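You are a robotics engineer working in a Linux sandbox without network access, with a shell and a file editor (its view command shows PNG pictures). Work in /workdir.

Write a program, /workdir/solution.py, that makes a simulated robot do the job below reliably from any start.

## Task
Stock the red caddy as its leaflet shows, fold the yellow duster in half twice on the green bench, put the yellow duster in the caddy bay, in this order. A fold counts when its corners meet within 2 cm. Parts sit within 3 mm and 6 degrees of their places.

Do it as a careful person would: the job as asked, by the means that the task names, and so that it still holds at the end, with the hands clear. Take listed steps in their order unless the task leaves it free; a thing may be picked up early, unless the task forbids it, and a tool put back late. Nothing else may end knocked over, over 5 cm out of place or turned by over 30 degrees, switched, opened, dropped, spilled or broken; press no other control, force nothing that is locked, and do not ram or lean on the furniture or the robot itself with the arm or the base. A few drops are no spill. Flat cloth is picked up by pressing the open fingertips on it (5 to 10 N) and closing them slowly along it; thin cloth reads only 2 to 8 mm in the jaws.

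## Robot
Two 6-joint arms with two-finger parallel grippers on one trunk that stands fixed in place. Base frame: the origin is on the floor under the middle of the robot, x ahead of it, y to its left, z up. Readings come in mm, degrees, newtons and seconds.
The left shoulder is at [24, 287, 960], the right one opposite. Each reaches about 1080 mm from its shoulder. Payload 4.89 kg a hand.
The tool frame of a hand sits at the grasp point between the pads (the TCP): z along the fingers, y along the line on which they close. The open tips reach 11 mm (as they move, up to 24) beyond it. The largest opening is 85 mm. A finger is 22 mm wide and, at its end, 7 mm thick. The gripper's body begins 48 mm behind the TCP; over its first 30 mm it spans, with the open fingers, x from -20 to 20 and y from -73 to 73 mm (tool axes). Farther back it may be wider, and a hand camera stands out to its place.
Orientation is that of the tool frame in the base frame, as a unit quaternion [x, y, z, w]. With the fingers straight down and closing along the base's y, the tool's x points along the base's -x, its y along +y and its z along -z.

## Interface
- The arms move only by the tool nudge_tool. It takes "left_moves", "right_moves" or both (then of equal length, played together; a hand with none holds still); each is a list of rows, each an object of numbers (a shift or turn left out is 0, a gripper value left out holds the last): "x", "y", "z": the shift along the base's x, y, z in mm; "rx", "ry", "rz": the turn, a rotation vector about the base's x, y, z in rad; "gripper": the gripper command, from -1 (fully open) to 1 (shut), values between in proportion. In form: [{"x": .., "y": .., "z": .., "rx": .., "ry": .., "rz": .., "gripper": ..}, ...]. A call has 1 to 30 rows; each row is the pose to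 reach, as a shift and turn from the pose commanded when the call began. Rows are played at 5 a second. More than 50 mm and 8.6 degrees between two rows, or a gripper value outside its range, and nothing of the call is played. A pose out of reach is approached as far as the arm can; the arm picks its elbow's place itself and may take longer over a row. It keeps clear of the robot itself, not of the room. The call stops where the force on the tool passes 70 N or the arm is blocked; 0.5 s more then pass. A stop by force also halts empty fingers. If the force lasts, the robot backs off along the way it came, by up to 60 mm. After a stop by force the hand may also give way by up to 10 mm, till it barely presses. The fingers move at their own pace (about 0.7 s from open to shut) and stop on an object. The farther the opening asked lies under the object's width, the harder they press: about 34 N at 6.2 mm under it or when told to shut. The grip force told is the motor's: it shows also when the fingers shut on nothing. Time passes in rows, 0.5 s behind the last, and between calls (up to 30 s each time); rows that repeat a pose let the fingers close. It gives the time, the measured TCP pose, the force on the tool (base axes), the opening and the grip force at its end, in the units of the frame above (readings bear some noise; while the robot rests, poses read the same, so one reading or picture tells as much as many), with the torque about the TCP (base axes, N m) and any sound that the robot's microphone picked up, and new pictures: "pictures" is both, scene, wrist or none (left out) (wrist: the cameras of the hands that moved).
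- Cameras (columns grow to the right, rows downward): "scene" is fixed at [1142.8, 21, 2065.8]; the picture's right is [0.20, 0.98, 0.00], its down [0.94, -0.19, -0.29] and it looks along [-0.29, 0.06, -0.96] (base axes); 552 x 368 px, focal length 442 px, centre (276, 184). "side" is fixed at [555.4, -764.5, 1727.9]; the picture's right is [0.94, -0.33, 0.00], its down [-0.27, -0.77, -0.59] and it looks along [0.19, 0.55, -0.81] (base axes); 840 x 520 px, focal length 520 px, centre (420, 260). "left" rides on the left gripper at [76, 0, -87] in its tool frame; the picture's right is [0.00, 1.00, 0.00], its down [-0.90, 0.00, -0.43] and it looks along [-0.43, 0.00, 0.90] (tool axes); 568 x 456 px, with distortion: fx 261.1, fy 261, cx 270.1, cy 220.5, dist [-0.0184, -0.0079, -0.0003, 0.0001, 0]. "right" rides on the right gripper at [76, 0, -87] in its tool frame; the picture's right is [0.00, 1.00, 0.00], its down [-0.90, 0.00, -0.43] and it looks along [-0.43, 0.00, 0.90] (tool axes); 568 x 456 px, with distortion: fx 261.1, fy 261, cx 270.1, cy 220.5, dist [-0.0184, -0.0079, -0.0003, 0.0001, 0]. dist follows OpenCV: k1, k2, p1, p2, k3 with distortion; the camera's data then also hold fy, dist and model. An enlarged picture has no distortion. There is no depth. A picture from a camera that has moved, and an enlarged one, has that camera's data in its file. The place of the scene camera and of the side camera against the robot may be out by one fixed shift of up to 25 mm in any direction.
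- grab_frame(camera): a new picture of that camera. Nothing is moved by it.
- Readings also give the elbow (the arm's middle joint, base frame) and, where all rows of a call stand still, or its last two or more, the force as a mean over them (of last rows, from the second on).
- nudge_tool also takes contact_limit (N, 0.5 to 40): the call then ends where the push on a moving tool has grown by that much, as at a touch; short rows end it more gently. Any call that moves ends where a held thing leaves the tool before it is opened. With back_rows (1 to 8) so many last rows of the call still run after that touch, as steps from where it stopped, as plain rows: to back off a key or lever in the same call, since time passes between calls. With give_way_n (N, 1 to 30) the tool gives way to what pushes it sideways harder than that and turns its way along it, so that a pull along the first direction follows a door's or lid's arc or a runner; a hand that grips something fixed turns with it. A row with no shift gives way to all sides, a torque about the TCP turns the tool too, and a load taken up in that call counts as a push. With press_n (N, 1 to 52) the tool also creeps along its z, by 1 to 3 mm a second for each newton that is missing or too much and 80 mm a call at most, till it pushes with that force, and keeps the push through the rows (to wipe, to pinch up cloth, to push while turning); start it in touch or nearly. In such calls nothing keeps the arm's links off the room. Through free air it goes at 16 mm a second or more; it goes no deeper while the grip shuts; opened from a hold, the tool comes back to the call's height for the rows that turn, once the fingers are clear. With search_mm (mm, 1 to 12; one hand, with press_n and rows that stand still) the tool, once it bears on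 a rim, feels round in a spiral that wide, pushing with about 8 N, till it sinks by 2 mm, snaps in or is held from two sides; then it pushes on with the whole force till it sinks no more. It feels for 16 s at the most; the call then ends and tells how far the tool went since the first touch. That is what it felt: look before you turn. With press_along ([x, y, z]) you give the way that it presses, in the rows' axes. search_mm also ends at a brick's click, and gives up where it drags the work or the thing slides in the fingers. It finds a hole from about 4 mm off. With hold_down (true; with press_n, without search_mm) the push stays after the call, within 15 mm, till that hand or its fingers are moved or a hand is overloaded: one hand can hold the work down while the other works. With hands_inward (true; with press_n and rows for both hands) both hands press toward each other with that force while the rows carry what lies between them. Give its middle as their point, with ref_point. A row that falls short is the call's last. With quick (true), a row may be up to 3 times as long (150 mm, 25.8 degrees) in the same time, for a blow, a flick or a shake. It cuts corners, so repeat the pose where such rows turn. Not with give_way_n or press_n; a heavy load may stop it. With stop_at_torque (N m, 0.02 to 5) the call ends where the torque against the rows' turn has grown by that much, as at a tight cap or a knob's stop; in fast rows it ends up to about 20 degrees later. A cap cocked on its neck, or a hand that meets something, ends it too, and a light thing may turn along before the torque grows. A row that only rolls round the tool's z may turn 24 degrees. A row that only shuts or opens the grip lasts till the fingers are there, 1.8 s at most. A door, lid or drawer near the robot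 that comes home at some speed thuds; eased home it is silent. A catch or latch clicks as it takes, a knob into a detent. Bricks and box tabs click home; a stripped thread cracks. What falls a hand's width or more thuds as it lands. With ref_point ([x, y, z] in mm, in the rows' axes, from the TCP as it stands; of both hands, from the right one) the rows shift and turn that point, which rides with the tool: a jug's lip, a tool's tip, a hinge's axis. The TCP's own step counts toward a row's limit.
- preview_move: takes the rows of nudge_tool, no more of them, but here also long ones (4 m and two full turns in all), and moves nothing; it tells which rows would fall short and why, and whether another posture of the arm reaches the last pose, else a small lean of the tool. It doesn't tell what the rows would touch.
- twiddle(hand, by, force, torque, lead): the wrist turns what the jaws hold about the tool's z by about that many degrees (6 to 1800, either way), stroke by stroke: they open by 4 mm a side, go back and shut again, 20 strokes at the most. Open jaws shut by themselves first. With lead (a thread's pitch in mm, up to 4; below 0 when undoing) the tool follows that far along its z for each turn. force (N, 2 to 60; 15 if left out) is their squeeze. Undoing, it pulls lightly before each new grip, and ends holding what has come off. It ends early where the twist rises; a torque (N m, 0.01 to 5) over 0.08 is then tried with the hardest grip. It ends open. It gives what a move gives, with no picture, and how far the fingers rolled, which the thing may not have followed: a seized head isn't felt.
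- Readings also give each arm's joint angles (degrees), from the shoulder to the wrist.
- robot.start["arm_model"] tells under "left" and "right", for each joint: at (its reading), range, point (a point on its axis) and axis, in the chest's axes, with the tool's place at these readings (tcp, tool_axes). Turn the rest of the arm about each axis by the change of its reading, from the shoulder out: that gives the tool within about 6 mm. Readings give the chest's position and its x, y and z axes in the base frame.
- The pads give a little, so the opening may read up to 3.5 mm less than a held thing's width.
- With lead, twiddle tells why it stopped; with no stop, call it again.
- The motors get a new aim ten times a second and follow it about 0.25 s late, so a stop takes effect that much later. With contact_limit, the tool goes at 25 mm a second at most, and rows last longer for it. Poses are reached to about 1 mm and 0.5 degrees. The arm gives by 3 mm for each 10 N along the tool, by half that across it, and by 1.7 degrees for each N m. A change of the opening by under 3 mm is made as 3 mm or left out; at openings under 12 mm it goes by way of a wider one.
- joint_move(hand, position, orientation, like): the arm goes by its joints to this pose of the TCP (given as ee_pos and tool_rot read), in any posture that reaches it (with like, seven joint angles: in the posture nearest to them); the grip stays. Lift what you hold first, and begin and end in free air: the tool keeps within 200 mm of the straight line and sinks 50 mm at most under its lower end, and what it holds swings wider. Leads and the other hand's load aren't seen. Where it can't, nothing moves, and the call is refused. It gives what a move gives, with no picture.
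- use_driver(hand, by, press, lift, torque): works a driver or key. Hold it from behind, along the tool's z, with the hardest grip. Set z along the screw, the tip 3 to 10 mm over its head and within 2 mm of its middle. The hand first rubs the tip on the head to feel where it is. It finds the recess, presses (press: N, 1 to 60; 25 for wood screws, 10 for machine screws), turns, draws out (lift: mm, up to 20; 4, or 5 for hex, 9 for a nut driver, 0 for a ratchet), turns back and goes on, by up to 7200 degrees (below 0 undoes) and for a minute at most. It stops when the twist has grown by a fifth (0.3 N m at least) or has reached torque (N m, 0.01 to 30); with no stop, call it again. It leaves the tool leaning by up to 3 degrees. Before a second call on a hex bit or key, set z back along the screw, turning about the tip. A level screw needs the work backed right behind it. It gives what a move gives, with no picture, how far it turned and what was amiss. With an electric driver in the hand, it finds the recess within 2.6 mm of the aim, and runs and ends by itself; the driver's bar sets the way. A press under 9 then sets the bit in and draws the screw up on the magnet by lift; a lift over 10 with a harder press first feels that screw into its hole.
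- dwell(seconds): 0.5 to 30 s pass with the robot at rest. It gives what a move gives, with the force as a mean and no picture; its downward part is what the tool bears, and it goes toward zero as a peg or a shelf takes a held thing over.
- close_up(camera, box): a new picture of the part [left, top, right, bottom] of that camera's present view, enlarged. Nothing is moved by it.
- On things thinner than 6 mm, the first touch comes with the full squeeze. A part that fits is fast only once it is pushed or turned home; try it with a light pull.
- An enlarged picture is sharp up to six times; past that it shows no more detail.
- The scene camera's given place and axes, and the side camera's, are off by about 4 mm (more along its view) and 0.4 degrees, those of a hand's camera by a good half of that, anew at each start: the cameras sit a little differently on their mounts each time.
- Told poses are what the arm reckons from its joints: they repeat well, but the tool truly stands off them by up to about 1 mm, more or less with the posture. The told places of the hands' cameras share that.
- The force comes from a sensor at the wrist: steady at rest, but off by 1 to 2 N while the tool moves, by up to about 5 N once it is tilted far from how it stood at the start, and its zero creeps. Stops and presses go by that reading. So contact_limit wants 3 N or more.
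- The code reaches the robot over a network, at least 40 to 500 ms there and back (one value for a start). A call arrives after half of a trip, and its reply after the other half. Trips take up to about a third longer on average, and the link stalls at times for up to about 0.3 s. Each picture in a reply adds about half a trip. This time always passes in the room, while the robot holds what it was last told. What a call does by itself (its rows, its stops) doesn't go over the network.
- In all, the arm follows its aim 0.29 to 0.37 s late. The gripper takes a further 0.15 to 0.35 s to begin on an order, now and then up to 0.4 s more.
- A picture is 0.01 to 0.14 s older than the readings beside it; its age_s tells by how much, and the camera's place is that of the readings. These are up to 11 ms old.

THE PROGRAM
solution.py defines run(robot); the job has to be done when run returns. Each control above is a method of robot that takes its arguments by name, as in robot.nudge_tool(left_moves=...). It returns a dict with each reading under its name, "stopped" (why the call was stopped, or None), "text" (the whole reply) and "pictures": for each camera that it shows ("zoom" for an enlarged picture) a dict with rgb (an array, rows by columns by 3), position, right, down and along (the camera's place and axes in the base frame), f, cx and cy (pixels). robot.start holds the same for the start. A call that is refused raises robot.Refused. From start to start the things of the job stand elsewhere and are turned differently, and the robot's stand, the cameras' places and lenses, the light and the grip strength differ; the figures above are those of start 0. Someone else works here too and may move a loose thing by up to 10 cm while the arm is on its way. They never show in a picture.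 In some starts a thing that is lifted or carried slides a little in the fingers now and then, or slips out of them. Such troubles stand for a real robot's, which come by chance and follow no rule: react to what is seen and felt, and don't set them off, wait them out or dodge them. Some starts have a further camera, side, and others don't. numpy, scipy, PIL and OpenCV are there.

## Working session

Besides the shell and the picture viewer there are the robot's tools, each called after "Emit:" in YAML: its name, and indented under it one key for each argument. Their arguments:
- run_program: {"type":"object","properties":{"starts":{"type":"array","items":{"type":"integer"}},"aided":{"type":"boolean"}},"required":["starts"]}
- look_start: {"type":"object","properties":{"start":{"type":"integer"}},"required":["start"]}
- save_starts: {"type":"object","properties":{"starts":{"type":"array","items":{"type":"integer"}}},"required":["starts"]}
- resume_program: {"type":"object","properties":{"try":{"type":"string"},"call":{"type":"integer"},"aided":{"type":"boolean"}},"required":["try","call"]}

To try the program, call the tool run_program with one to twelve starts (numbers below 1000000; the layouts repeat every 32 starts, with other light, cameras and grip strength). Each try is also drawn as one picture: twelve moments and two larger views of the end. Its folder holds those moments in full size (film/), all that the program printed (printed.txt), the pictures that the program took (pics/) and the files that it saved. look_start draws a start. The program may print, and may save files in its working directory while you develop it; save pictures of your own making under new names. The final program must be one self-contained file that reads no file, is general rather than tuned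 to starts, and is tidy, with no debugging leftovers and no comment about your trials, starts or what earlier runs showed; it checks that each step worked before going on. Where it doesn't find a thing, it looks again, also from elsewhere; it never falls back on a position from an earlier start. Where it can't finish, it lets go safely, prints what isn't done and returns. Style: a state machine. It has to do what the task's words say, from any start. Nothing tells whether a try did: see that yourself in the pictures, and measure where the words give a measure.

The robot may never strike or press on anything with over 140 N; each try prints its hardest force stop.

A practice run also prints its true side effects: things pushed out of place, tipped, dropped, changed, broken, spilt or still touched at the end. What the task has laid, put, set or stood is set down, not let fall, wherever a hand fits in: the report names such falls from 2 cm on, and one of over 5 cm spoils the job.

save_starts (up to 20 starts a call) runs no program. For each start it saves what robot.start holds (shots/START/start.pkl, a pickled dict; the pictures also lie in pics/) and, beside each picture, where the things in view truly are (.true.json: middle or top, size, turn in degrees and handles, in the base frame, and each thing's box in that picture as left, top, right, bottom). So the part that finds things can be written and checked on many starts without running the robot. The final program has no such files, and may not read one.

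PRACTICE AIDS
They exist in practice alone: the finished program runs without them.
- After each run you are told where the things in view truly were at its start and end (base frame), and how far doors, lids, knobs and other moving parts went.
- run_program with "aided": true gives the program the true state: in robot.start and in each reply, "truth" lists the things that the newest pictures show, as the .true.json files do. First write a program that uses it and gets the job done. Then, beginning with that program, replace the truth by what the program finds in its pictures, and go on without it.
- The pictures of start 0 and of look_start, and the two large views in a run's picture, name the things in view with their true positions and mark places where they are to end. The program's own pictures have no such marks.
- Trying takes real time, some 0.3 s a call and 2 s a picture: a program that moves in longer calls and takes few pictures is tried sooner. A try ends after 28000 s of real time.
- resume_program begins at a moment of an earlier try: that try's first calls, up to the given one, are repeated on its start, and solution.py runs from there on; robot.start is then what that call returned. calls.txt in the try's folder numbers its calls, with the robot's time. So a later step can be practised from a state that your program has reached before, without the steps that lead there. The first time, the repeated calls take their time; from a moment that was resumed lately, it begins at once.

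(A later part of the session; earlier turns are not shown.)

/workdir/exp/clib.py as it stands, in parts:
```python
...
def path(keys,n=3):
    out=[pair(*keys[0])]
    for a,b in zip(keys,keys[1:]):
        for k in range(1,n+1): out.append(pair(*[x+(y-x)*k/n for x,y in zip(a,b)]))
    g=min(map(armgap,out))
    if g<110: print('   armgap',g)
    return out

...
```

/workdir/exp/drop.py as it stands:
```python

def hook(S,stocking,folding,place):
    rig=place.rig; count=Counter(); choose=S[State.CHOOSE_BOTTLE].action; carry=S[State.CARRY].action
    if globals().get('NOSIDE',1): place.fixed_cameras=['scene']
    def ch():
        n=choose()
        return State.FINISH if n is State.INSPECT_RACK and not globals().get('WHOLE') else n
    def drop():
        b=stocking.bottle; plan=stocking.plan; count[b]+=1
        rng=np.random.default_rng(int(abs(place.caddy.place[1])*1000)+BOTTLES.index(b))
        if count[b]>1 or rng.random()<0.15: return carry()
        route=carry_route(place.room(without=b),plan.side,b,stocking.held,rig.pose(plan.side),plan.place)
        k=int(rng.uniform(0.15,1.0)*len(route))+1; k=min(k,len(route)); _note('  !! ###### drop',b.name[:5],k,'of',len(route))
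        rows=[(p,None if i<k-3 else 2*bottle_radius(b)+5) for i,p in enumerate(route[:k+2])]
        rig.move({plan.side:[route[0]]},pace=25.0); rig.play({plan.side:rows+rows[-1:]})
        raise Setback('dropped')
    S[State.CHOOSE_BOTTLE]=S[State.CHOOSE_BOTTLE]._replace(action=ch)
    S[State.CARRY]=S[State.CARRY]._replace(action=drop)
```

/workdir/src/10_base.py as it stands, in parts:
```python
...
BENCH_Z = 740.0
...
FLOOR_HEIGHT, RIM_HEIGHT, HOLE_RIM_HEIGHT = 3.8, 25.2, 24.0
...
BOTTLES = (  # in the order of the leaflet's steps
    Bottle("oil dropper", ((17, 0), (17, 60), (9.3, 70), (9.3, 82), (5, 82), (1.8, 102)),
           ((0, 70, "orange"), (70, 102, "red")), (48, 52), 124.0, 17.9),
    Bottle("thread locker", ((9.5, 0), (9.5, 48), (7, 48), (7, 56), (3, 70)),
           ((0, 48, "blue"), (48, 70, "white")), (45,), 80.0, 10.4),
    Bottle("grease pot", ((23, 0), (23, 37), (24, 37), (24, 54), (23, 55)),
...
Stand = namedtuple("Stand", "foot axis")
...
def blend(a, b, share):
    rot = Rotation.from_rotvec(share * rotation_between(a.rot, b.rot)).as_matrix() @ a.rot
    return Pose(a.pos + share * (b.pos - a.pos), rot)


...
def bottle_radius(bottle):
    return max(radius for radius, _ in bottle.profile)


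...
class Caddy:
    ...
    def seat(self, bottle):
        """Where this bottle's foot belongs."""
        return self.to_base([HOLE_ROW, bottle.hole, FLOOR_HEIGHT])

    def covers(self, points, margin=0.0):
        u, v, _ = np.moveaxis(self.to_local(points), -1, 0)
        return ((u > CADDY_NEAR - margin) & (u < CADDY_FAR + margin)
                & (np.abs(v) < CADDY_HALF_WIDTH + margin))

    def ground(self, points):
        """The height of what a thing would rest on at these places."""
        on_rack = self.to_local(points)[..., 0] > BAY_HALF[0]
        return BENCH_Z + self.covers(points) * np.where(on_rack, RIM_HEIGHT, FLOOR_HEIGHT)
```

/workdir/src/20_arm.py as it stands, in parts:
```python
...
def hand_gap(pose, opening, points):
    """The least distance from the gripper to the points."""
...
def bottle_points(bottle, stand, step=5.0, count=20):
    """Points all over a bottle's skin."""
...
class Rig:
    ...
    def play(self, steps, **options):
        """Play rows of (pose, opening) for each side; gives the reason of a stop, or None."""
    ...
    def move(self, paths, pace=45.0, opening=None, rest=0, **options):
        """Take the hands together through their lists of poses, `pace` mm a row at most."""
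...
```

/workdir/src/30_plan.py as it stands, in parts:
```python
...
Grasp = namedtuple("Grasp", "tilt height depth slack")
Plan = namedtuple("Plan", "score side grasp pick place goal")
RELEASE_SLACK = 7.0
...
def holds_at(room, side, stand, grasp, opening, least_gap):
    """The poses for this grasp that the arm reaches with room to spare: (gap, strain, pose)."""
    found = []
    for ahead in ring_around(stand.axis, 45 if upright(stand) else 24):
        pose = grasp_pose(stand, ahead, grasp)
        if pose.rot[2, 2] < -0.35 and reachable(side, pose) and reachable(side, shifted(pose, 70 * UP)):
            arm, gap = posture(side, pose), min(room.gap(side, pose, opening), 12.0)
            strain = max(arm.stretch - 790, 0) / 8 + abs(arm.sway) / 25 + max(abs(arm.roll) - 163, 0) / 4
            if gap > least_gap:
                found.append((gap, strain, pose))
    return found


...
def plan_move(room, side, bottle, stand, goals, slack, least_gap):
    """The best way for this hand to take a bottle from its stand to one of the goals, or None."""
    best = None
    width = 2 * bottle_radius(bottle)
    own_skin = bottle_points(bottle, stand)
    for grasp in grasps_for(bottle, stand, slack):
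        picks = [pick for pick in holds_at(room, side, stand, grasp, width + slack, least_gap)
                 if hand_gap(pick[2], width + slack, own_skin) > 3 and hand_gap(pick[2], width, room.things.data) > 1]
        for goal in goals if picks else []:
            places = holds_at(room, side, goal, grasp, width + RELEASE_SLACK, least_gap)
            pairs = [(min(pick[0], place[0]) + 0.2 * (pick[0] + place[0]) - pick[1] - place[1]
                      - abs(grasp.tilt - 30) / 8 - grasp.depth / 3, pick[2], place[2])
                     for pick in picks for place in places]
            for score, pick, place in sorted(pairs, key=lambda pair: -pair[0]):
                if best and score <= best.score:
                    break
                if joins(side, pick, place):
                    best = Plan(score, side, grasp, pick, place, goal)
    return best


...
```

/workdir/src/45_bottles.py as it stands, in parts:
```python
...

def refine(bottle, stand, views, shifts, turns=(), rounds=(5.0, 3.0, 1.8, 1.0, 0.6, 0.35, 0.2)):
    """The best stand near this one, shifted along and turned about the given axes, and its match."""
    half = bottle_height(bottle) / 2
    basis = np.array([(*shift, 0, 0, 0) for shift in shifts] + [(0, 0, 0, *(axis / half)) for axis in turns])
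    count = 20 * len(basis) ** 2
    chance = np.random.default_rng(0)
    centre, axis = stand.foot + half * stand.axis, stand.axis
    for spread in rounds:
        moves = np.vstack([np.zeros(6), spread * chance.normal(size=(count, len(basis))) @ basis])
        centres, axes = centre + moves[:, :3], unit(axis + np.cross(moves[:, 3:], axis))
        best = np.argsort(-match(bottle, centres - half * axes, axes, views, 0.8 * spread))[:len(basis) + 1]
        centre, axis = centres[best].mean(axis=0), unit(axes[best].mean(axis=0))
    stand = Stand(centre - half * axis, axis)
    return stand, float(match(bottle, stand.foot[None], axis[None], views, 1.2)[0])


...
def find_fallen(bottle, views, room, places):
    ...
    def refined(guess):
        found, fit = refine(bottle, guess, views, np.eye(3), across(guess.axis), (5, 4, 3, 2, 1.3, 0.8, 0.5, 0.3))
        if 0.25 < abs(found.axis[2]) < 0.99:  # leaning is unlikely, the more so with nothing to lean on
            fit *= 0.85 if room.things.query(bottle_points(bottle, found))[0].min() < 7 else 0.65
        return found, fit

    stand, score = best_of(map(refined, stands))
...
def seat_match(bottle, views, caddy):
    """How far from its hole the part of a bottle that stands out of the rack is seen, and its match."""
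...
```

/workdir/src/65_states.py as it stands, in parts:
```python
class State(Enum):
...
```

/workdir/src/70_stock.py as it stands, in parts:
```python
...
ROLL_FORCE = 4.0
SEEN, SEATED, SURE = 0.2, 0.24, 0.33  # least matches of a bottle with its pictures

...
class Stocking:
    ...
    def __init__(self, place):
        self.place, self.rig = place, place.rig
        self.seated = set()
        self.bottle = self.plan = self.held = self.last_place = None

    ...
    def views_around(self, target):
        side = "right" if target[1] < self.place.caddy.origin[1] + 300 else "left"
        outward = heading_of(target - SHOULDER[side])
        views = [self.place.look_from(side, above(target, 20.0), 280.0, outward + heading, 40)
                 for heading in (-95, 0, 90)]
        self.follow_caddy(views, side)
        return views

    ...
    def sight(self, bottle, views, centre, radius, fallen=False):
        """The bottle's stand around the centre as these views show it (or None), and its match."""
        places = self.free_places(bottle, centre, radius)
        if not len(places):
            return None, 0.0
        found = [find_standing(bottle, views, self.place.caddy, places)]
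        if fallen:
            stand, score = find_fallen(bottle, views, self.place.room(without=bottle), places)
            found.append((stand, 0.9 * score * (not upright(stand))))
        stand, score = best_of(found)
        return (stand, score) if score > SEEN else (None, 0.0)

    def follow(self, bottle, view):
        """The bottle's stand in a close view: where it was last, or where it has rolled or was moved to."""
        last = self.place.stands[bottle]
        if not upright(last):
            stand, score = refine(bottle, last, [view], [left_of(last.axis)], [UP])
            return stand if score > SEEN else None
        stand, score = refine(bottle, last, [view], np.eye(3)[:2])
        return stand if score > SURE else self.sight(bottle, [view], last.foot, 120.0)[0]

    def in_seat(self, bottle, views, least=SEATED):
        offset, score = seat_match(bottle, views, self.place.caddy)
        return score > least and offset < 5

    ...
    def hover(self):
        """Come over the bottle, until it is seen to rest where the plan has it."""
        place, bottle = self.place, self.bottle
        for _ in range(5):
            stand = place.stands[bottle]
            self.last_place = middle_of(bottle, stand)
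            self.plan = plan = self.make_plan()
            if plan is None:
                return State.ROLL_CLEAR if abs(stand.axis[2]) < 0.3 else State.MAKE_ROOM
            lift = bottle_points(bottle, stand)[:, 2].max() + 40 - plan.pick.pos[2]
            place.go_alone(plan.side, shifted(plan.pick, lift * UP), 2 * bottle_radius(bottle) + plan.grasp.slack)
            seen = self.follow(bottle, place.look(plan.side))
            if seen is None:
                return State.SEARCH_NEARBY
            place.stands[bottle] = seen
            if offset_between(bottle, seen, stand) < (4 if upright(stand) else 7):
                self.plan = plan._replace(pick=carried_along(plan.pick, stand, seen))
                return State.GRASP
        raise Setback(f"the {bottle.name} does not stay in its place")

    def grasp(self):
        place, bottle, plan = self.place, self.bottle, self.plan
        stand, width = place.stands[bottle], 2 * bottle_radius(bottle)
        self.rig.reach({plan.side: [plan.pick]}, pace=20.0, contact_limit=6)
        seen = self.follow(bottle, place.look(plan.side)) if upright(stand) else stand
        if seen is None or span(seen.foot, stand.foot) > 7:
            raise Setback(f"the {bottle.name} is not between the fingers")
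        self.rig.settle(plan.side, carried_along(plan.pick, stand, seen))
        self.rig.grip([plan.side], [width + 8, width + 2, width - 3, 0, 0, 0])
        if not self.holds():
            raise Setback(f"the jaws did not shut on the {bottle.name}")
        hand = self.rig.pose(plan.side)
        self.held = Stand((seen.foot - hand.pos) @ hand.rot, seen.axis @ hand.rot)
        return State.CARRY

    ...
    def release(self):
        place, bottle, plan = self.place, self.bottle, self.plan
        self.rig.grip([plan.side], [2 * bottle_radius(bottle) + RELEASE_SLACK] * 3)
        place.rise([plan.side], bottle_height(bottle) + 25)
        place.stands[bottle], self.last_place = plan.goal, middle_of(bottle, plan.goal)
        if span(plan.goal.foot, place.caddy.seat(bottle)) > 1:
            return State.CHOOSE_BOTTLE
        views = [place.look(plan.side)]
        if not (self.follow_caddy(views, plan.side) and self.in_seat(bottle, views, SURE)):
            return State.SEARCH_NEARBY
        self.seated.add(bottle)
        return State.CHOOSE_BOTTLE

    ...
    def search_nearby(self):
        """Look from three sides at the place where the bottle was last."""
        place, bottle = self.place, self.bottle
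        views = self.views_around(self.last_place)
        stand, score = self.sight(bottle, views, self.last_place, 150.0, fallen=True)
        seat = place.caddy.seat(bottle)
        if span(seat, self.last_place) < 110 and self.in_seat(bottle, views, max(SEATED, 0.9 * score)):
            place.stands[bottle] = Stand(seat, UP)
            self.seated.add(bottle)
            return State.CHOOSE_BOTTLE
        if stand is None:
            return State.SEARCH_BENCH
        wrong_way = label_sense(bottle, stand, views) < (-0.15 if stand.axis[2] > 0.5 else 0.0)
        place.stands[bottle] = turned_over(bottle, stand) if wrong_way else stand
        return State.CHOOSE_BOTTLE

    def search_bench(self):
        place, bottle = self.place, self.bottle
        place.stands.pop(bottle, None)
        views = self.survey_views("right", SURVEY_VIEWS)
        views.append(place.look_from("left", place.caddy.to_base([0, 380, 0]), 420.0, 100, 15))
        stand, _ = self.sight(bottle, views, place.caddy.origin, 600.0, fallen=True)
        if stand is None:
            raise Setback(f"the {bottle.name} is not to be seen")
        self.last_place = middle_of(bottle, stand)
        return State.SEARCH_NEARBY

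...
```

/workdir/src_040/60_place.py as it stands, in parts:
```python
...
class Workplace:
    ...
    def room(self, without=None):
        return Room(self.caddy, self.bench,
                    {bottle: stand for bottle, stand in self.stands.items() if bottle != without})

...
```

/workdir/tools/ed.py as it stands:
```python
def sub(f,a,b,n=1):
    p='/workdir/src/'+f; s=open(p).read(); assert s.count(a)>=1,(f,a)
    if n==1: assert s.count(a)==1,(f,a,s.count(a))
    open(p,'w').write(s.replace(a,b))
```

```bash
cd /workdir && python3 - <<'EOF'
import sys; sys.path.insert(0,'tools')
from ed import sub
sub('10_base.py','''        return BENCH_Z + self.covers(points) * np.where(on_rack, RIM_HEIGHT, FLOOR_HEIGHT)
''','''        return BENCH_Z + self.covers(points) * np.where(on_rack, RIM_HEIGHT, FLOOR_HEIGHT)

    def buries(self, points):
        """Which of these points lie inside the bench or the rack."""
        in_hole = np.any([np.linalg.norm((points - self.seat(bottle))[:, :2], axis=1) < bottle.hole_radius
                          for bottle in BOTTLES], axis=0)
        return points[:, 2] < np.where(in_hole, BENCH_Z, self.ground(points)) - 3
''')
sub('45_bottles.py','''        if 0.25 < abs(found.axis[2]) < 0.99:  # leaning is unlikely, the more so with nothing to lean on
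            fit *= 0.85 if room.things.query(bottle_points(bottle, found))[0].min() < 7 else 0.65
        return found, fit
''','''        skin = bottle_points(bottle, found)
        if 0.25 < abs(found.axis[2]) < 0.99:  # leaning is unlikely, the more so with nothing to lean on
            fit *= 0.85 if room.things.query(skin)[0].min() < 7 else 0.65
        return found, fit * max(1 - 3 * caddy.buries(skin).mean(), 0.0)
''')
sub('30_plan.py','''            pairs = [(min(pick[0], place[0]) + 0.2 * (pick[0] + place[0]) - pick[1] - place[1]
                      - abs(grasp.tilt - 30) / 8 - grasp.depth / 3, pick[2], place[2])
                     for pick in picks for place in places]
''','''            cost = abs(grasp.tilt - 30) / 8 + grasp.depth / 3 + 4 * (not room.caddy.covers(goal.foot))
            pairs = [(min(pick.gap, place.gap) + 0.2 * (pick.gap + place.gap) - pick.strain - place.strain - cost,
                      pick.pose, place.pose) for pick, place in product(picks, places)]
''')
sub('30_plan.py','''hand_gap(pick[2], width + slack, own_skin) > 3 and hand_gap(pick[2], width, room.things.data) > 1]''',
'''hand_gap(pick.pose, width + slack, own_skin) > 3
                 and hand_gap(pick.pose, width, room.things.data) > 1]''')
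sub('30_plan.py','found.append((gap, strain, pose))','found.append(Hold(pose, gap, strain))')
sub('30_plan.py','with room to spare: (gap, strain, pose).','with room to spare.')
sub('30_plan.py','Plan = namedtuple(','Hold = namedtuple("Hold", "pose gap strain")\nPlan = namedtuple(')
sub('70_stock.py','''        self.seated = set()
''','''        self.seated, self.vain_searches = set(), 0
''')
sub('70_stock.py','''        self.held = Stand((seen.foot - hand.pos) @ hand.rot, seen.axis @ hand.rot)
''','''        self.held, self.vain_searches = Stand((seen.foot - hand.pos) @ hand.rot, seen.axis @ hand.rot), 0
''')
sub('70_stock.py','''        place, bottle = self.place, self.bottle
        views = self.views_around(self.last_place)
''','''        place, bottle = self.place, self.bottle
        self.vain_searches += 1
        if self.vain_searches > 3:
            return State.SEARCH_BENCH
        views = self.views_around(self.last_place)
''')
sub('70_stock.py','''        place.stands.pop(bottle, None)
''','''        place.stands.pop(bottle, None)
        self.vain_searches = 0
''')
EOF
time python3 tools/tg.py 044 043 042; time python3 tools/tf.py 034 035 038 041 042 043 044
```

```text
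oil dropper 0 standing []
thread locker 10 standing [0.1, 0.09, 0.08, 0.07, 0.07]
grease pot 16 standing [0.01, 0.01, 0.0, 0.0, 0.0]
sealant stick 16 standing [0.1, 0.1, 0.09, 0.09, 0.08]
leak tester 16 standing [0.22, 0.17, 0.17, 0.15, 0.15]
    0.25 0 12 77 [212.0, -4.0, 31.0]
    0.23 3 11 69 [209.0, -1.0, 32.0]
graphite puffer 16 standing [0.22, 0.19, 0.19, 0.19, 0.18]
    0.24 23 12 56 [135.0, -56.0, 36.0]
    0.23 24 13 52 [134.0, -58.0, 36.0]
    0.22 12 9 27 [133.0, -73.0, 54.0]
    0.22 15 11 40 [131.0, 22.0, 48.0]
    0.2 20 10 41 [125.0, 122.0, 43.0]
    0.2 19 11 43 [125.0, 120.0, 43.0]
153 upright 63 flat 80
034_5 oil d 98 0.12 37.3 0.42 1.6 86 1.0
035_21 oil d 81 0.11 29.0 0.33 1.3 81 1.0
038_43 graph 90 0.17 31.8 0.46 3.3 90 0.07
042_5 threa 34 0.22 17.3 0.37 1.1 34 1.0
042_5 graph 90 0.2 32.7 0.02 21.4 85 0.05
042_5 graph 90 0.13 147.4 0.16 152.8 51 0.51
042_8 graph 68 0.16 27.9 0.41 1.3 67 0.39
043_10 threa 90 0.27 31.9 0.53 6.2 80 1.0
043_12 greas 0 0.26 0.6 0.25 11.9 37 0.32
043_13 oil d 79 0.16 28.0 0.44 0.6 79 1.0
043_14 oil d 78 0.16 30.6 0.48 0.9 79 1.0
043_5 greas 0 0.28 2.0 0.26 9.6 24 0.49
044_15 greas 89 0.15 7.0 0.26 3.4 77 -0.25
044_15 leak  33 0.17 136.2 0.51 1.4 34 1.0
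044_16 oil d 81 0.11 27.6 0.39 1.3 79 1.0
044_20 greas 89 0.24 3.9 0.33 3.1 78 -0.34
044_5 leak  28 0.17 32.1 0.53 1.1 28 1.0
044_5 graph 90 0.19 34.4 0.47 2.8 84 0.48
044_9 greas 89 0.16 4.5 0.21 1.9 90 0.62
min scores up [0.26, 0.26, 0.26, 0.27, 0.28] lying [np.float64(0.02), np.float64(0.16), 0.21, np.float64(0.26), 0.27]
real	1m42.916s
user	3m20.813s
sys	0m0.892s

real	3m56.505s
user	7m45.881s
sys	0m2.083s
```

```bash
cd /workdir && python3 - <<'EOF'
import sys; sys.path.insert(0,'tools')
from ed import sub
sub('70_stock.py','SEEN, SEATED, SURE = 0.2, 0.24, 0.33  # least matches of a bottle with its pictures','SURE_MATCH = 0.33')
sub('45_bottles.py','def refine(bottle','''def least_match(bottle):
    """From this match on a bottle counts as seen; white and black turn up in the rack and in shadows too."""
    return 0.23 if bottle.bands[0][2] in ("white", "black") else 0.14


def refine(bottle''')
sub('70_stock.py','if score > SEEN else (None, 0.0)','if score > least_match(bottle) else (None, 0.0)')
sub('70_stock.py','if score > SEEN else None','if score > least_match(bottle) else None')
sub('70_stock.py','score > SURE else','score > SURE_MATCH else')
sub('70_stock.py','''least=SEATED):
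        offset, score = seat_match(bottle, views, self.place.caddy)
        return score > least and offset < 5''','''least=0.0):
        offset, score = seat_match(bottle, views, self.place.caddy)
        return score > max(least, least_match(bottle)) and offset < 5''')
sub('70_stock.py','views, SURE))','views, SURE_MATCH))')
sub('70_stock.py','max(SEATED, 0.9 * score)','0.9 * score')
EOF
grep -n "SEEN\|SEATED" src/*; sed -i 's/FINISH if n is State.INSPECT_RACK and not/FINISH if n is State.SEARCH_DUSTER and not/' exp/drop.py; python3 - <<'EOF'
s=open('/workdir/exp/drop.py').read()
s=s.replace("rig.play({plan.side:rows+rows[-1:]})","rig.move({plan.side:[p for p,o in rows if o is None] or route[:1]},pace=25.0) if 0 else None; P=[route[0]]\n        for a,c in zip(route,route[1:]):\n            n=int(np.linalg.norm(a.pos-c.pos)/25)+1; P+=[blend(a,c,(j+1)/n) for j in range(n)]\n        k=int(k*len(P)/len(route)); rows=[(p,None if i<k-3 else 2*bottle_radius(b)+5) for i,p in enumerate(P[:k+2])]; rig.play({plan.side:rows+rows[-1:]})")
s=s.replace("    S[State.CHOOSE_BOTTLE]=S[State.CHOOSE_BOTTLE]._replace(action=ch)\n","    if not globals().get('WHOLE'): S[State.SEARCH_DUSTER]=S[State.SEARCH_DUSTER]._replace(most_visits=0)\n")
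open('/workdir/exp/drop.py','w').write(s)
EOF
./mk exp/drop.py exp/dbg.py
```

```text
(no output)
```

Emit:
run_program:
  starts: [20,19,21,3,6,34,36,40]
  aided: true

```text
start 20: the program ran to its end; ended at 652 s after 250 calls; force stops 0; side effects: none; picture: runs/045_start20/film.png
truly, at the start (base frame, mm): oil dropper middle [678.0, -381.0, 791.0], turned 172.0 degrees; thread locker middle [740.0, -344.0, 775.0], turned -6.0 degrees; grease pot middle [653.0, -138.0, 767.0], turned -108.0 degrees; sealant stick middle [647.0, -225.0, 777.0], turned 154.0 degrees; leak tester middle [760.0, 67.0, 787.0], turned -20.0 degrees; graphite puffer middle [681.0, 4.0, 778.0], turned -5.0 degrees; yellow duster middle [859.0, 298.0, 742.0], its own corners [[696.0, 412.0, 741.0], [728.0, 155.0, 741.0], [1022.0, 168.0, 741.0], [988.0, 461.0, 741.0]], 94% lying open; green bench top [946.0, 160.0, 740.0], turned -90.0 degrees; caddy bay top [823.0, -140.0, 744.0], turned -90.0 degrees
truly, at the end (base frame, mm): oil dropper middle [966.0, -16.0, 795.0], turned -41.0 degrees; thread locker middle [965.0, -61.0, 779.0], turned -89.0 degrees; grease pot middle [965.0, -111.0, 771.0], turned 176.0 degrees; sealant stick middle [965.0, -163.0, 781.0], turned 26.0 degrees; leak tester middle [965.0, -213.0, 791.0], turned -118.0 degrees; graphite puffer middle [965.0, -265.0, 782.0], turned -64.0 degrees; yellow duster middle [859.0, 298.0, 742.0], its own corners [[696.0, 412.0, 741.0], [728.0, 155.0, 741.0], [1022.0, 168.0, 741.0], [988.0, 461.0, 741.0]], 94% lying open; green bench top [946.0, 160.0, 740.0], turned -90.0 degrees; caddy bay top [824.0, -140.0, 744.0], turned -90.0 degrees
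CARRY: dropped
CARRY: dropped
CARRY: dropped
CARRY: dropped
CARRY: dropped
CARRY: dropped
Not done: the duster is not folded twice; the duster is not in the bay.

start 19: the program ran to its end; ended at 611 s after 251 calls; force stops 0; side effects: none; picture: runs/045_start19/film.png
truly, at the start (base frame, mm): oil dropper middle [697.0, -193.0, 791.0], turned -112.0 degrees; thread locker middle [747.0, 105.0, 775.0], turned 57.0 degrees; grease pot middle [734.0, -391.0, 767.0], turned 100.0 degrees; sealant stick middle [698.0, -127.0, 777.0], turned 109.0 degrees; leak tester middle [857.0, 99.0, 787.0], turned 91.0 degrees; graphite puffer middle [727.0, -79.0, 778.0], turned 12.0 degrees; yellow duster middle [884.0, 300.0, 742.0], its own corners [[702.0, 380.0, 741.0], [783.0, 134.0, 741.0], [1069.0, 204.0, 741.0], [978.0, 486.0, 741.0]], 94% lying open; green bench top [996.0, 160.0, 740.0], turned -90.0 degrees; caddy bay top [873.0, -140.0, 744.0], turned -90.0 degrees
truly, at the end (base frame, mm): oil dropper middle [1015.0, -16.0, 795.0], turned 107.0 degrees; thread locker middle [1014.0, -61.0, 779.0], turned 68.0 degrees; grease pot middle [1014.0, -110.0, 771.0], turned -8.0 degrees; sealant stick middle [1015.0, -163.0, 781.0], turned -168.0 degrees; leak tester middle [1014.0, -213.0, 791.0], turned -149.0 degrees; graphite puffer middle [1014.0, -265.0, 782.0], turned -34.0 degrees; yellow duster middle [884.0, 300.0, 742.0], its own corners [[702.0, 380.0, 741.0], [783.0, 134.0, 741.0], [1069.0, 204.0, 741.0], [978.0, 486.0, 741.0]], 94% lying open; green bench top [996.0, 160.0, 740.0], turned -90.0 degrees; caddy bay top [873.0, -140.0, 744.0], turned -90.0 degrees
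CARRY: dropped
CARRY: dropped
CARRY: dropped
CARRY: dropped
CARRY: dropped
Not done: the duster is not folded twice; the duster is not in the bay.

start 21: the program ran to its end; ended at 615 s after 250 calls; force stops 0; side effects: none; picture: runs/045_start21/film.png
truly, at the start (base frame, mm): oil dropper middle [721.0, -518.0, 791.0], turned -170.0 degrees; thread locker middle [801.0, -98.0, 775.0], turned 139.0 degrees; grease pot middle [649.0, -299.0, 767.0], turned -77.0 degrees; sealant stick middle [788.0, -497.0, 777.0], turned -49.0 degrees; leak tester middle [683.0, -60.0, 787.0], turned 50.0 degrees; graphite puffer middle [644.0, -124.0, 778.0], turned 97.0 degrees; yellow duster middle [839.0, 143.0, 742.0], its own corners [[699.0, 284.0, 741.0], [685.0, 26.0, 741.0], [976.0, -13.0, 741.0], [994.0, 282.0, 741.0]], 93% lying open; green bench top [946.0, 10.0, 740.0], turned -90.0 degrees; caddy bay top [824.0, -290.0, 744.0], turned -90.0 degrees; red caddy middle [856.0, -290.0, 753.0], turned -90.0 degrees
truly, at the end (base frame, mm): oil dropper middle [964.0, -166.0, 795.0], turned 128.0 degrees; thread locker middle [965.0, -210.0, 779.0], turned 19.0 degrees; grease pot middle [964.0, -261.0, 771.0], turned 126.0 degrees; sealant stick middle [964.0, -312.0, 781.0], turned -126.0 degrees; leak tester middle [964.0, -362.0, 791.0], turned -105.0 degrees; graphite puffer middle [965.0, -415.0, 782.0], turned 110.0 degrees; yellow duster middle [839.0, 143.0, 742.0], its own corners [[699.0, 284.0, 741.0], [685.0, 26.0, 741.0], [976.0, -13.0, 741.0], [994.0, 282.0, 741.0]], 93% lying open; green bench top [946.0, 10.0, 740.0], turned -90.0 degrees; caddy bay top [824.0, -290.0, 744.0], turned -90.0 degrees
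CARRY: dropped
CARRY: dropped
CARRY: dropped
CARRY: dropped
CARRY: dropped
Not done: the duster is not folded twice; the duster is not in the bay.

start 3: the program ran to its end; ended at 706 s after 292 calls; force stops 0; side effects: none; picture: runs/045_start3/film.png
truly, at the start (base frame, mm): oil dropper middle [745.0, -437.0, 791.0], turned 178.0 degrees; thread locker middle [623.0, -201.0, 775.0], turned 165.0 degrees; grease pot middle [823.0, -419.0, 767.0], turned 32.0 degrees; sealant stick middle [644.0, -258.0, 777.0], turned -150.0 degrees; leak tester middle [686.0, 4.0, 787.0], turned -146.0 degrees; graphite puffer middle [644.0, -83.0, 778.0], turned 92.0 degrees; yellow duster middle [808.0, 284.0, 742.0], its own corners [[701.0, 452.0, 741.0], [632.0, 202.0, 741.0], [908.0, 101.0, 741.0], [990.0, 386.0, 741.0]], 94% lying open; green bench top [946.0, 110.0, 740.0], turned -90.0 degrees; caddy bay top [824.0, -190.0, 744.0], turned -90.0 degrees; red caddy middle [856.0, -190.0, 753.0], turned -90.0 degrees
truly, at the end (base frame, mm): oil dropper middle [965.0, -66.0, 795.0], turned 93.0 degrees; thread locker middle [965.0, -111.0, 779.0], turned 91.0 degrees; grease pot middle [965.0, -160.0, 771.0], turned 137.0 degrees; sealant stick middle [965.0, -213.0, 781.0], turned -148.0 degrees; leak tester middle [965.0, -263.0, 791.0], turned -178.0 degrees; graphite puffer middle [965.0, -316.0, 782.0], turned -161.0 degrees; yellow duster middle [808.0, 284.0, 742.0], its own corners [[701.0, 452.0, 741.0], [632.0, 202.0, 741.0], [908.0, 101.0, 741.0], [990.0, 386.0, 741.0]], 94% lying open; green bench top [946.0, 110.0, 740.0], turned -90.0 degrees; caddy bay top [824.0, -190.0, 744.0], turned -90.0 degrees
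CARRY: dropped
CARRY: dropped
CARRY: dropped
CARRY: dropped
CARRY: dropped
CARRY: dropped
HOVER: the right hand fell short
Not done: the duster is not folded twice; the duster is not in the bay.

start 6: the program ran to its end; ended at 772 s after 305 calls; force stops 0; side effects: none; picture: runs/045_start6/film.png
truly, at the start (base frame, mm): oil dropper middle [774.0, -410.0, 791.0], turned 138.0 degrees; thread locker middle [624.0, -311.0, 775.0], turned -6.0 degrees; grease pot middle [644.0, -390.0, 767.0], turned -153.0 degrees; sealant stick middle [649.0, -188.0, 777.0], turned -80.0 degrees; leak tester middle [663.0, -128.0, 787.0], turned -118.0 degrees; graphite puffer middle [645.0, -11.0, 778.0], turned 109.0 degrees; yellow duster middle [830.0, 257.0, 742.0], its own corners [[687.0, 395.0, 741.0], [678.0, 136.0, 741.0], [970.0, 103.0, 741.0], [983.0, 398.0, 741.0]], 94% lying open; green bench top [946.0, 110.0, 740.0], turned -90.0 degrees; caddy bay top [823.0, -190.0, 744.0], turned -90.0 degrees; red caddy middle [856.0, -190.0, 753.0], turned -90.0 degrees
truly, at the end (base frame, mm): oil dropper middle [965.0, -67.0, 795.0], turned -33.0 degrees; thread locker middle [964.0, -111.0, 779.0], turned -30.0 degrees; grease pot middle [964.0, -161.0, 771.0], turned 87.0 degrees; sealant stick middle [965.0, -213.0, 781.0], turned -142.0 degrees; leak tester middle [965.0, -262.0, 791.0], turned 176.0 degrees; graphite puffer middle [964.0, -316.0, 782.0], turned -51.0 degrees; yellow duster middle [830.0, 257.0, 742.0], its own corners [[687.0, 395.0, 741.0], [678.0, 136.0, 741.0], [970.0, 103.0, 741.0], [983.0, 398.0, 741.0]], 94% lying open; green bench top [946.0, 110.0, 740.0], turned -90.0 degrees; caddy bay top [823.0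, -190.0, 744.0], turned -90.0 degrees
CARRY: dropped
CARRY: stopped in row 4 (left hand): the held thing left the tool; the commanded pose is now the measured one
CARRY: dropped
CARRY: stopped in row 18 (right hand): the held thing left the tool; the commanded pose is now the measured one
CARRY: dropped
CARRY: dropped
CARRY: dropped
Not done: the duster is not folded twice; the duster is not in the bay.

start 34: the program ran to its end; ended at 1066 s after 370 calls; force stops 0; side effects: none; picture: runs/045_start34/film.png
truly, at the start (base frame, mm): oil dropper middle [720.0, -308.0, 791.0], turned -61.0 degrees; thread locker middle [712.0, -116.0, 775.0], turned -91.0 degrees; grease pot middle [700.0, -196.0, 767.0], turned 133.0 degrees; sealant stick middle [733.0, -505.0, 777.0], turned 154.0 degrees; leak tester middle [870.0, -1.0, 787.0], turned -119.0 degrees; graphite puffer middle [718.0, -51.0, 778.0], turned 112.0 degrees; yellow duster middle [850.0, 214.0, 742.0], its own corners [[687.0, 328.0, 741.0], [719.0, 71.0, 741.0], [1013.0, 84.0, 741.0], [978.0, 378.0, 741.0]], 94% lying open; green bench top [996.0, 60.0, 740.0], turned -90.0 degrees; caddy bay top [873.0, -240.0, 744.0], turned -90.0 degrees; red caddy middle [906.0, -240.0, 753.0], turned -90.0 degrees
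truly, at the end (base frame, mm): oil dropper middle [1015.0, -117.0, 795.0], turned 151.0 degrees; thread locker middle [1015.0, -161.0, 779.0], turned -75.0 degrees; grease pot middle [1015.0, -210.0, 771.0], turned -3.0 degrees; sealant stick middle [1014.0, -263.0, 781.0], turned 27.0 degrees; leak tester middle [1015.0, -313.0, 791.0], turned -96.0 degrees; graphite puffer middle [1015.0, -365.0, 782.0], turned 90.0 degrees; yellow duster middle [850.0, 214.0, 742.0], its own corners [[687.0, 328.0, 741.0], [719.0, 71.0, 741.0], [1013.0, 84.0, 741.0], [978.0, 378.0, 741.0]], 94% lying open; green bench top [996.0, 60.0, 740.0], turned -90.0 degrees; caddy bay top [873.0, -240.0, 744.0], turned -90.0 degrees
CARRY: dropped
CARRY: dropped
CARRY: dropped
Not done: the duster is not folded twice; the duster is not in the bay.

start 36: the program ran to its end; ended at 539 s after 232 calls; force stops 0; side effects: none; picture: runs/045_start36/film.png
truly, at the start (base frame, mm): oil dropper middle [673.0, -289.0, 791.0], turned 71.0 degrees; thread locker middle [796.0, -369.0, 775.0], turned -170.0 degrees; grease pot middle [704.0, -138.0, 767.0], turned -17.0 degrees; sealant stick middle [854.0, 1.0, 777.0], turned 85.0 degrees; leak tester middle [703.0, 3.0, 787.0], turned -143.0 degrees; graphite puffer middle [725.0, -66.0, 778.0], turned 83.0 degrees; yellow duster middle [851.0, 280.0, 742.0], its own corners [[742.0, 446.0, 741.0], [676.0, 196.0, 741.0], [954.0, 98.0, 741.0], [1031.0, 384.0, 741.0]], 94% lying open; green bench top [996.0, 110.0, 740.0], turned -90.0 degrees; caddy bay top [873.0, -190.0, 744.0], turned -90.0 degrees
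truly, at the end (base frame, mm): oil dropper middle [1015.0, -66.0, 795.0], turned -33.0 degrees; thread locker middle [1016.0, -110.0, 779.0], turned 178.0 degrees; grease pot middle [1015.0, -160.0, 771.0], turned 8.0 degrees; sealant stick middle [1014.0, -212.0, 781.0], turned -148.0 degrees; leak tester middle [1015.0, -262.0, 791.0], turned -146.0 degrees; graphite puffer middle [1015.0, -315.0, 782.0], turned 84.0 degrees; yellow duster middle [851.0, 280.0, 742.0], its own corners [[742.0, 446.0, 741.0], [676.0, 196.0, 741.0], [954.0, 98.0, 741.0], [1031.0, 384.0, 741.0]], 94% lying open; green bench top [996.0, 110.0, 740.0], turned -90.0 degrees; caddy bay top [873.0, -190.0, 744.0], turned -90.0 degrees
CARRY: dropped
CARRY: dropped
CARRY: dropped
CARRY: dropped
CARRY: dropped
Not done: the duster is not folded twice; the duster is not in the bay.

start 40: the program ran to its end; ended at 765 s after 305 calls; force stops 0; side effects: none; picture: runs/045_start40/film.png
truly, at the start (base frame, mm): oil dropper middle [656.0, -161.0, 791.0], turned 121.0 degrees; thread locker middle [698.0, -36.0, 775.0], turned 41.0 degrees; grease pot middle [687.0, -467.0, 767.0], turned -90.0 degrees; sealant stick middle [767.0, -35.0, 777.0], turned 159.0 degrees; leak tester middle [640.0, -67.0, 787.0], turned -16.0 degrees; graphite puffer middle [661.0, -322.0, 778.0], turned 147.0 degrees; yellow duster middle [822.0, 217.0, 742.0], its own corners [[636.0, 288.0, 741.0], [729.0, 46.0, 741.0], [1011.0, 130.0, 741.0], [907.0, 407.0, 741.0]], 94% lying open; green bench top [946.0, 60.0, 740.0], turned -90.0 degrees; caddy bay top [823.0, -240.0, 744.0], turned -90.0 degrees; red caddy middle [856.0, -240.0, 753.0], turned -90.0 degrees
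truly, at the end (base frame, mm): oil dropper middle [966.0, -116.0, 795.0], turned -91.0 degrees; thread locker middle [964.0, -160.0, 779.0], turned -28.0 degrees; grease pot middle [965.0, -211.0, 771.0], turned -171.0 degrees; sealant stick middle [964.0, -263.0, 781.0], turned -91.0 degrees; leak tester middle [964.0, -313.0, 791.0], turned 96.0 degrees; graphite puffer middle [964.0, -365.0, 782.0], turned 20.0 degrees; yellow duster middle [822.0, 217.0, 742.0], its own corners [[636.0, 288.0, 741.0], [729.0, 46.0, 741.0], [1011.0, 130.0, 741.0], [907.0, 407.0, 741.0]], 94% lying open; green bench top [946.0, 60.0, 740.0], turned -90.0 degrees; caddy bay top [823.0, -240.0, 744.0], turned -90.0 degrees
CARRY: dropped
CARRY: dropped
CARRY: dropped
CARRY: dropped
CARRY: dropped
HOVER: the right hand fell short
CARRY: dropped
Not done: the duster is not folded twice; the duster is not in the bay.
```

```bash
cd /workdir; ls; wc -l src/*.py; cat mk; ls runs | tail -20
```

```text
exp
mk
pics
runs
shots
solution.py
src
src_040
start0
tools
  199 src/10_base.py
  254 src/20_arm.py
  175 src/30_plan.py
  195 src/40_view.py
  182 src/45_bottles.py
   77 src/50_cloth.py
   54 src/60_place.py
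   27 src/65_states.py
  305 src/70_stock.py
  271 src/75_fold.py
   64 src/80_job.py
 1803 total
#!/bin/bash
cd /workdir; cat src/[1-8]*.py "$@" > solution.py
043_start13
043_start14
043_start5
043_start9
044_start15
044_start16
044_start17
044_start18
044_start19
044_start20
044_start5
044_start9
045_start19
045_start20
045_start21
045_start3
045_start34
045_start36
045_start40
045_start6
```

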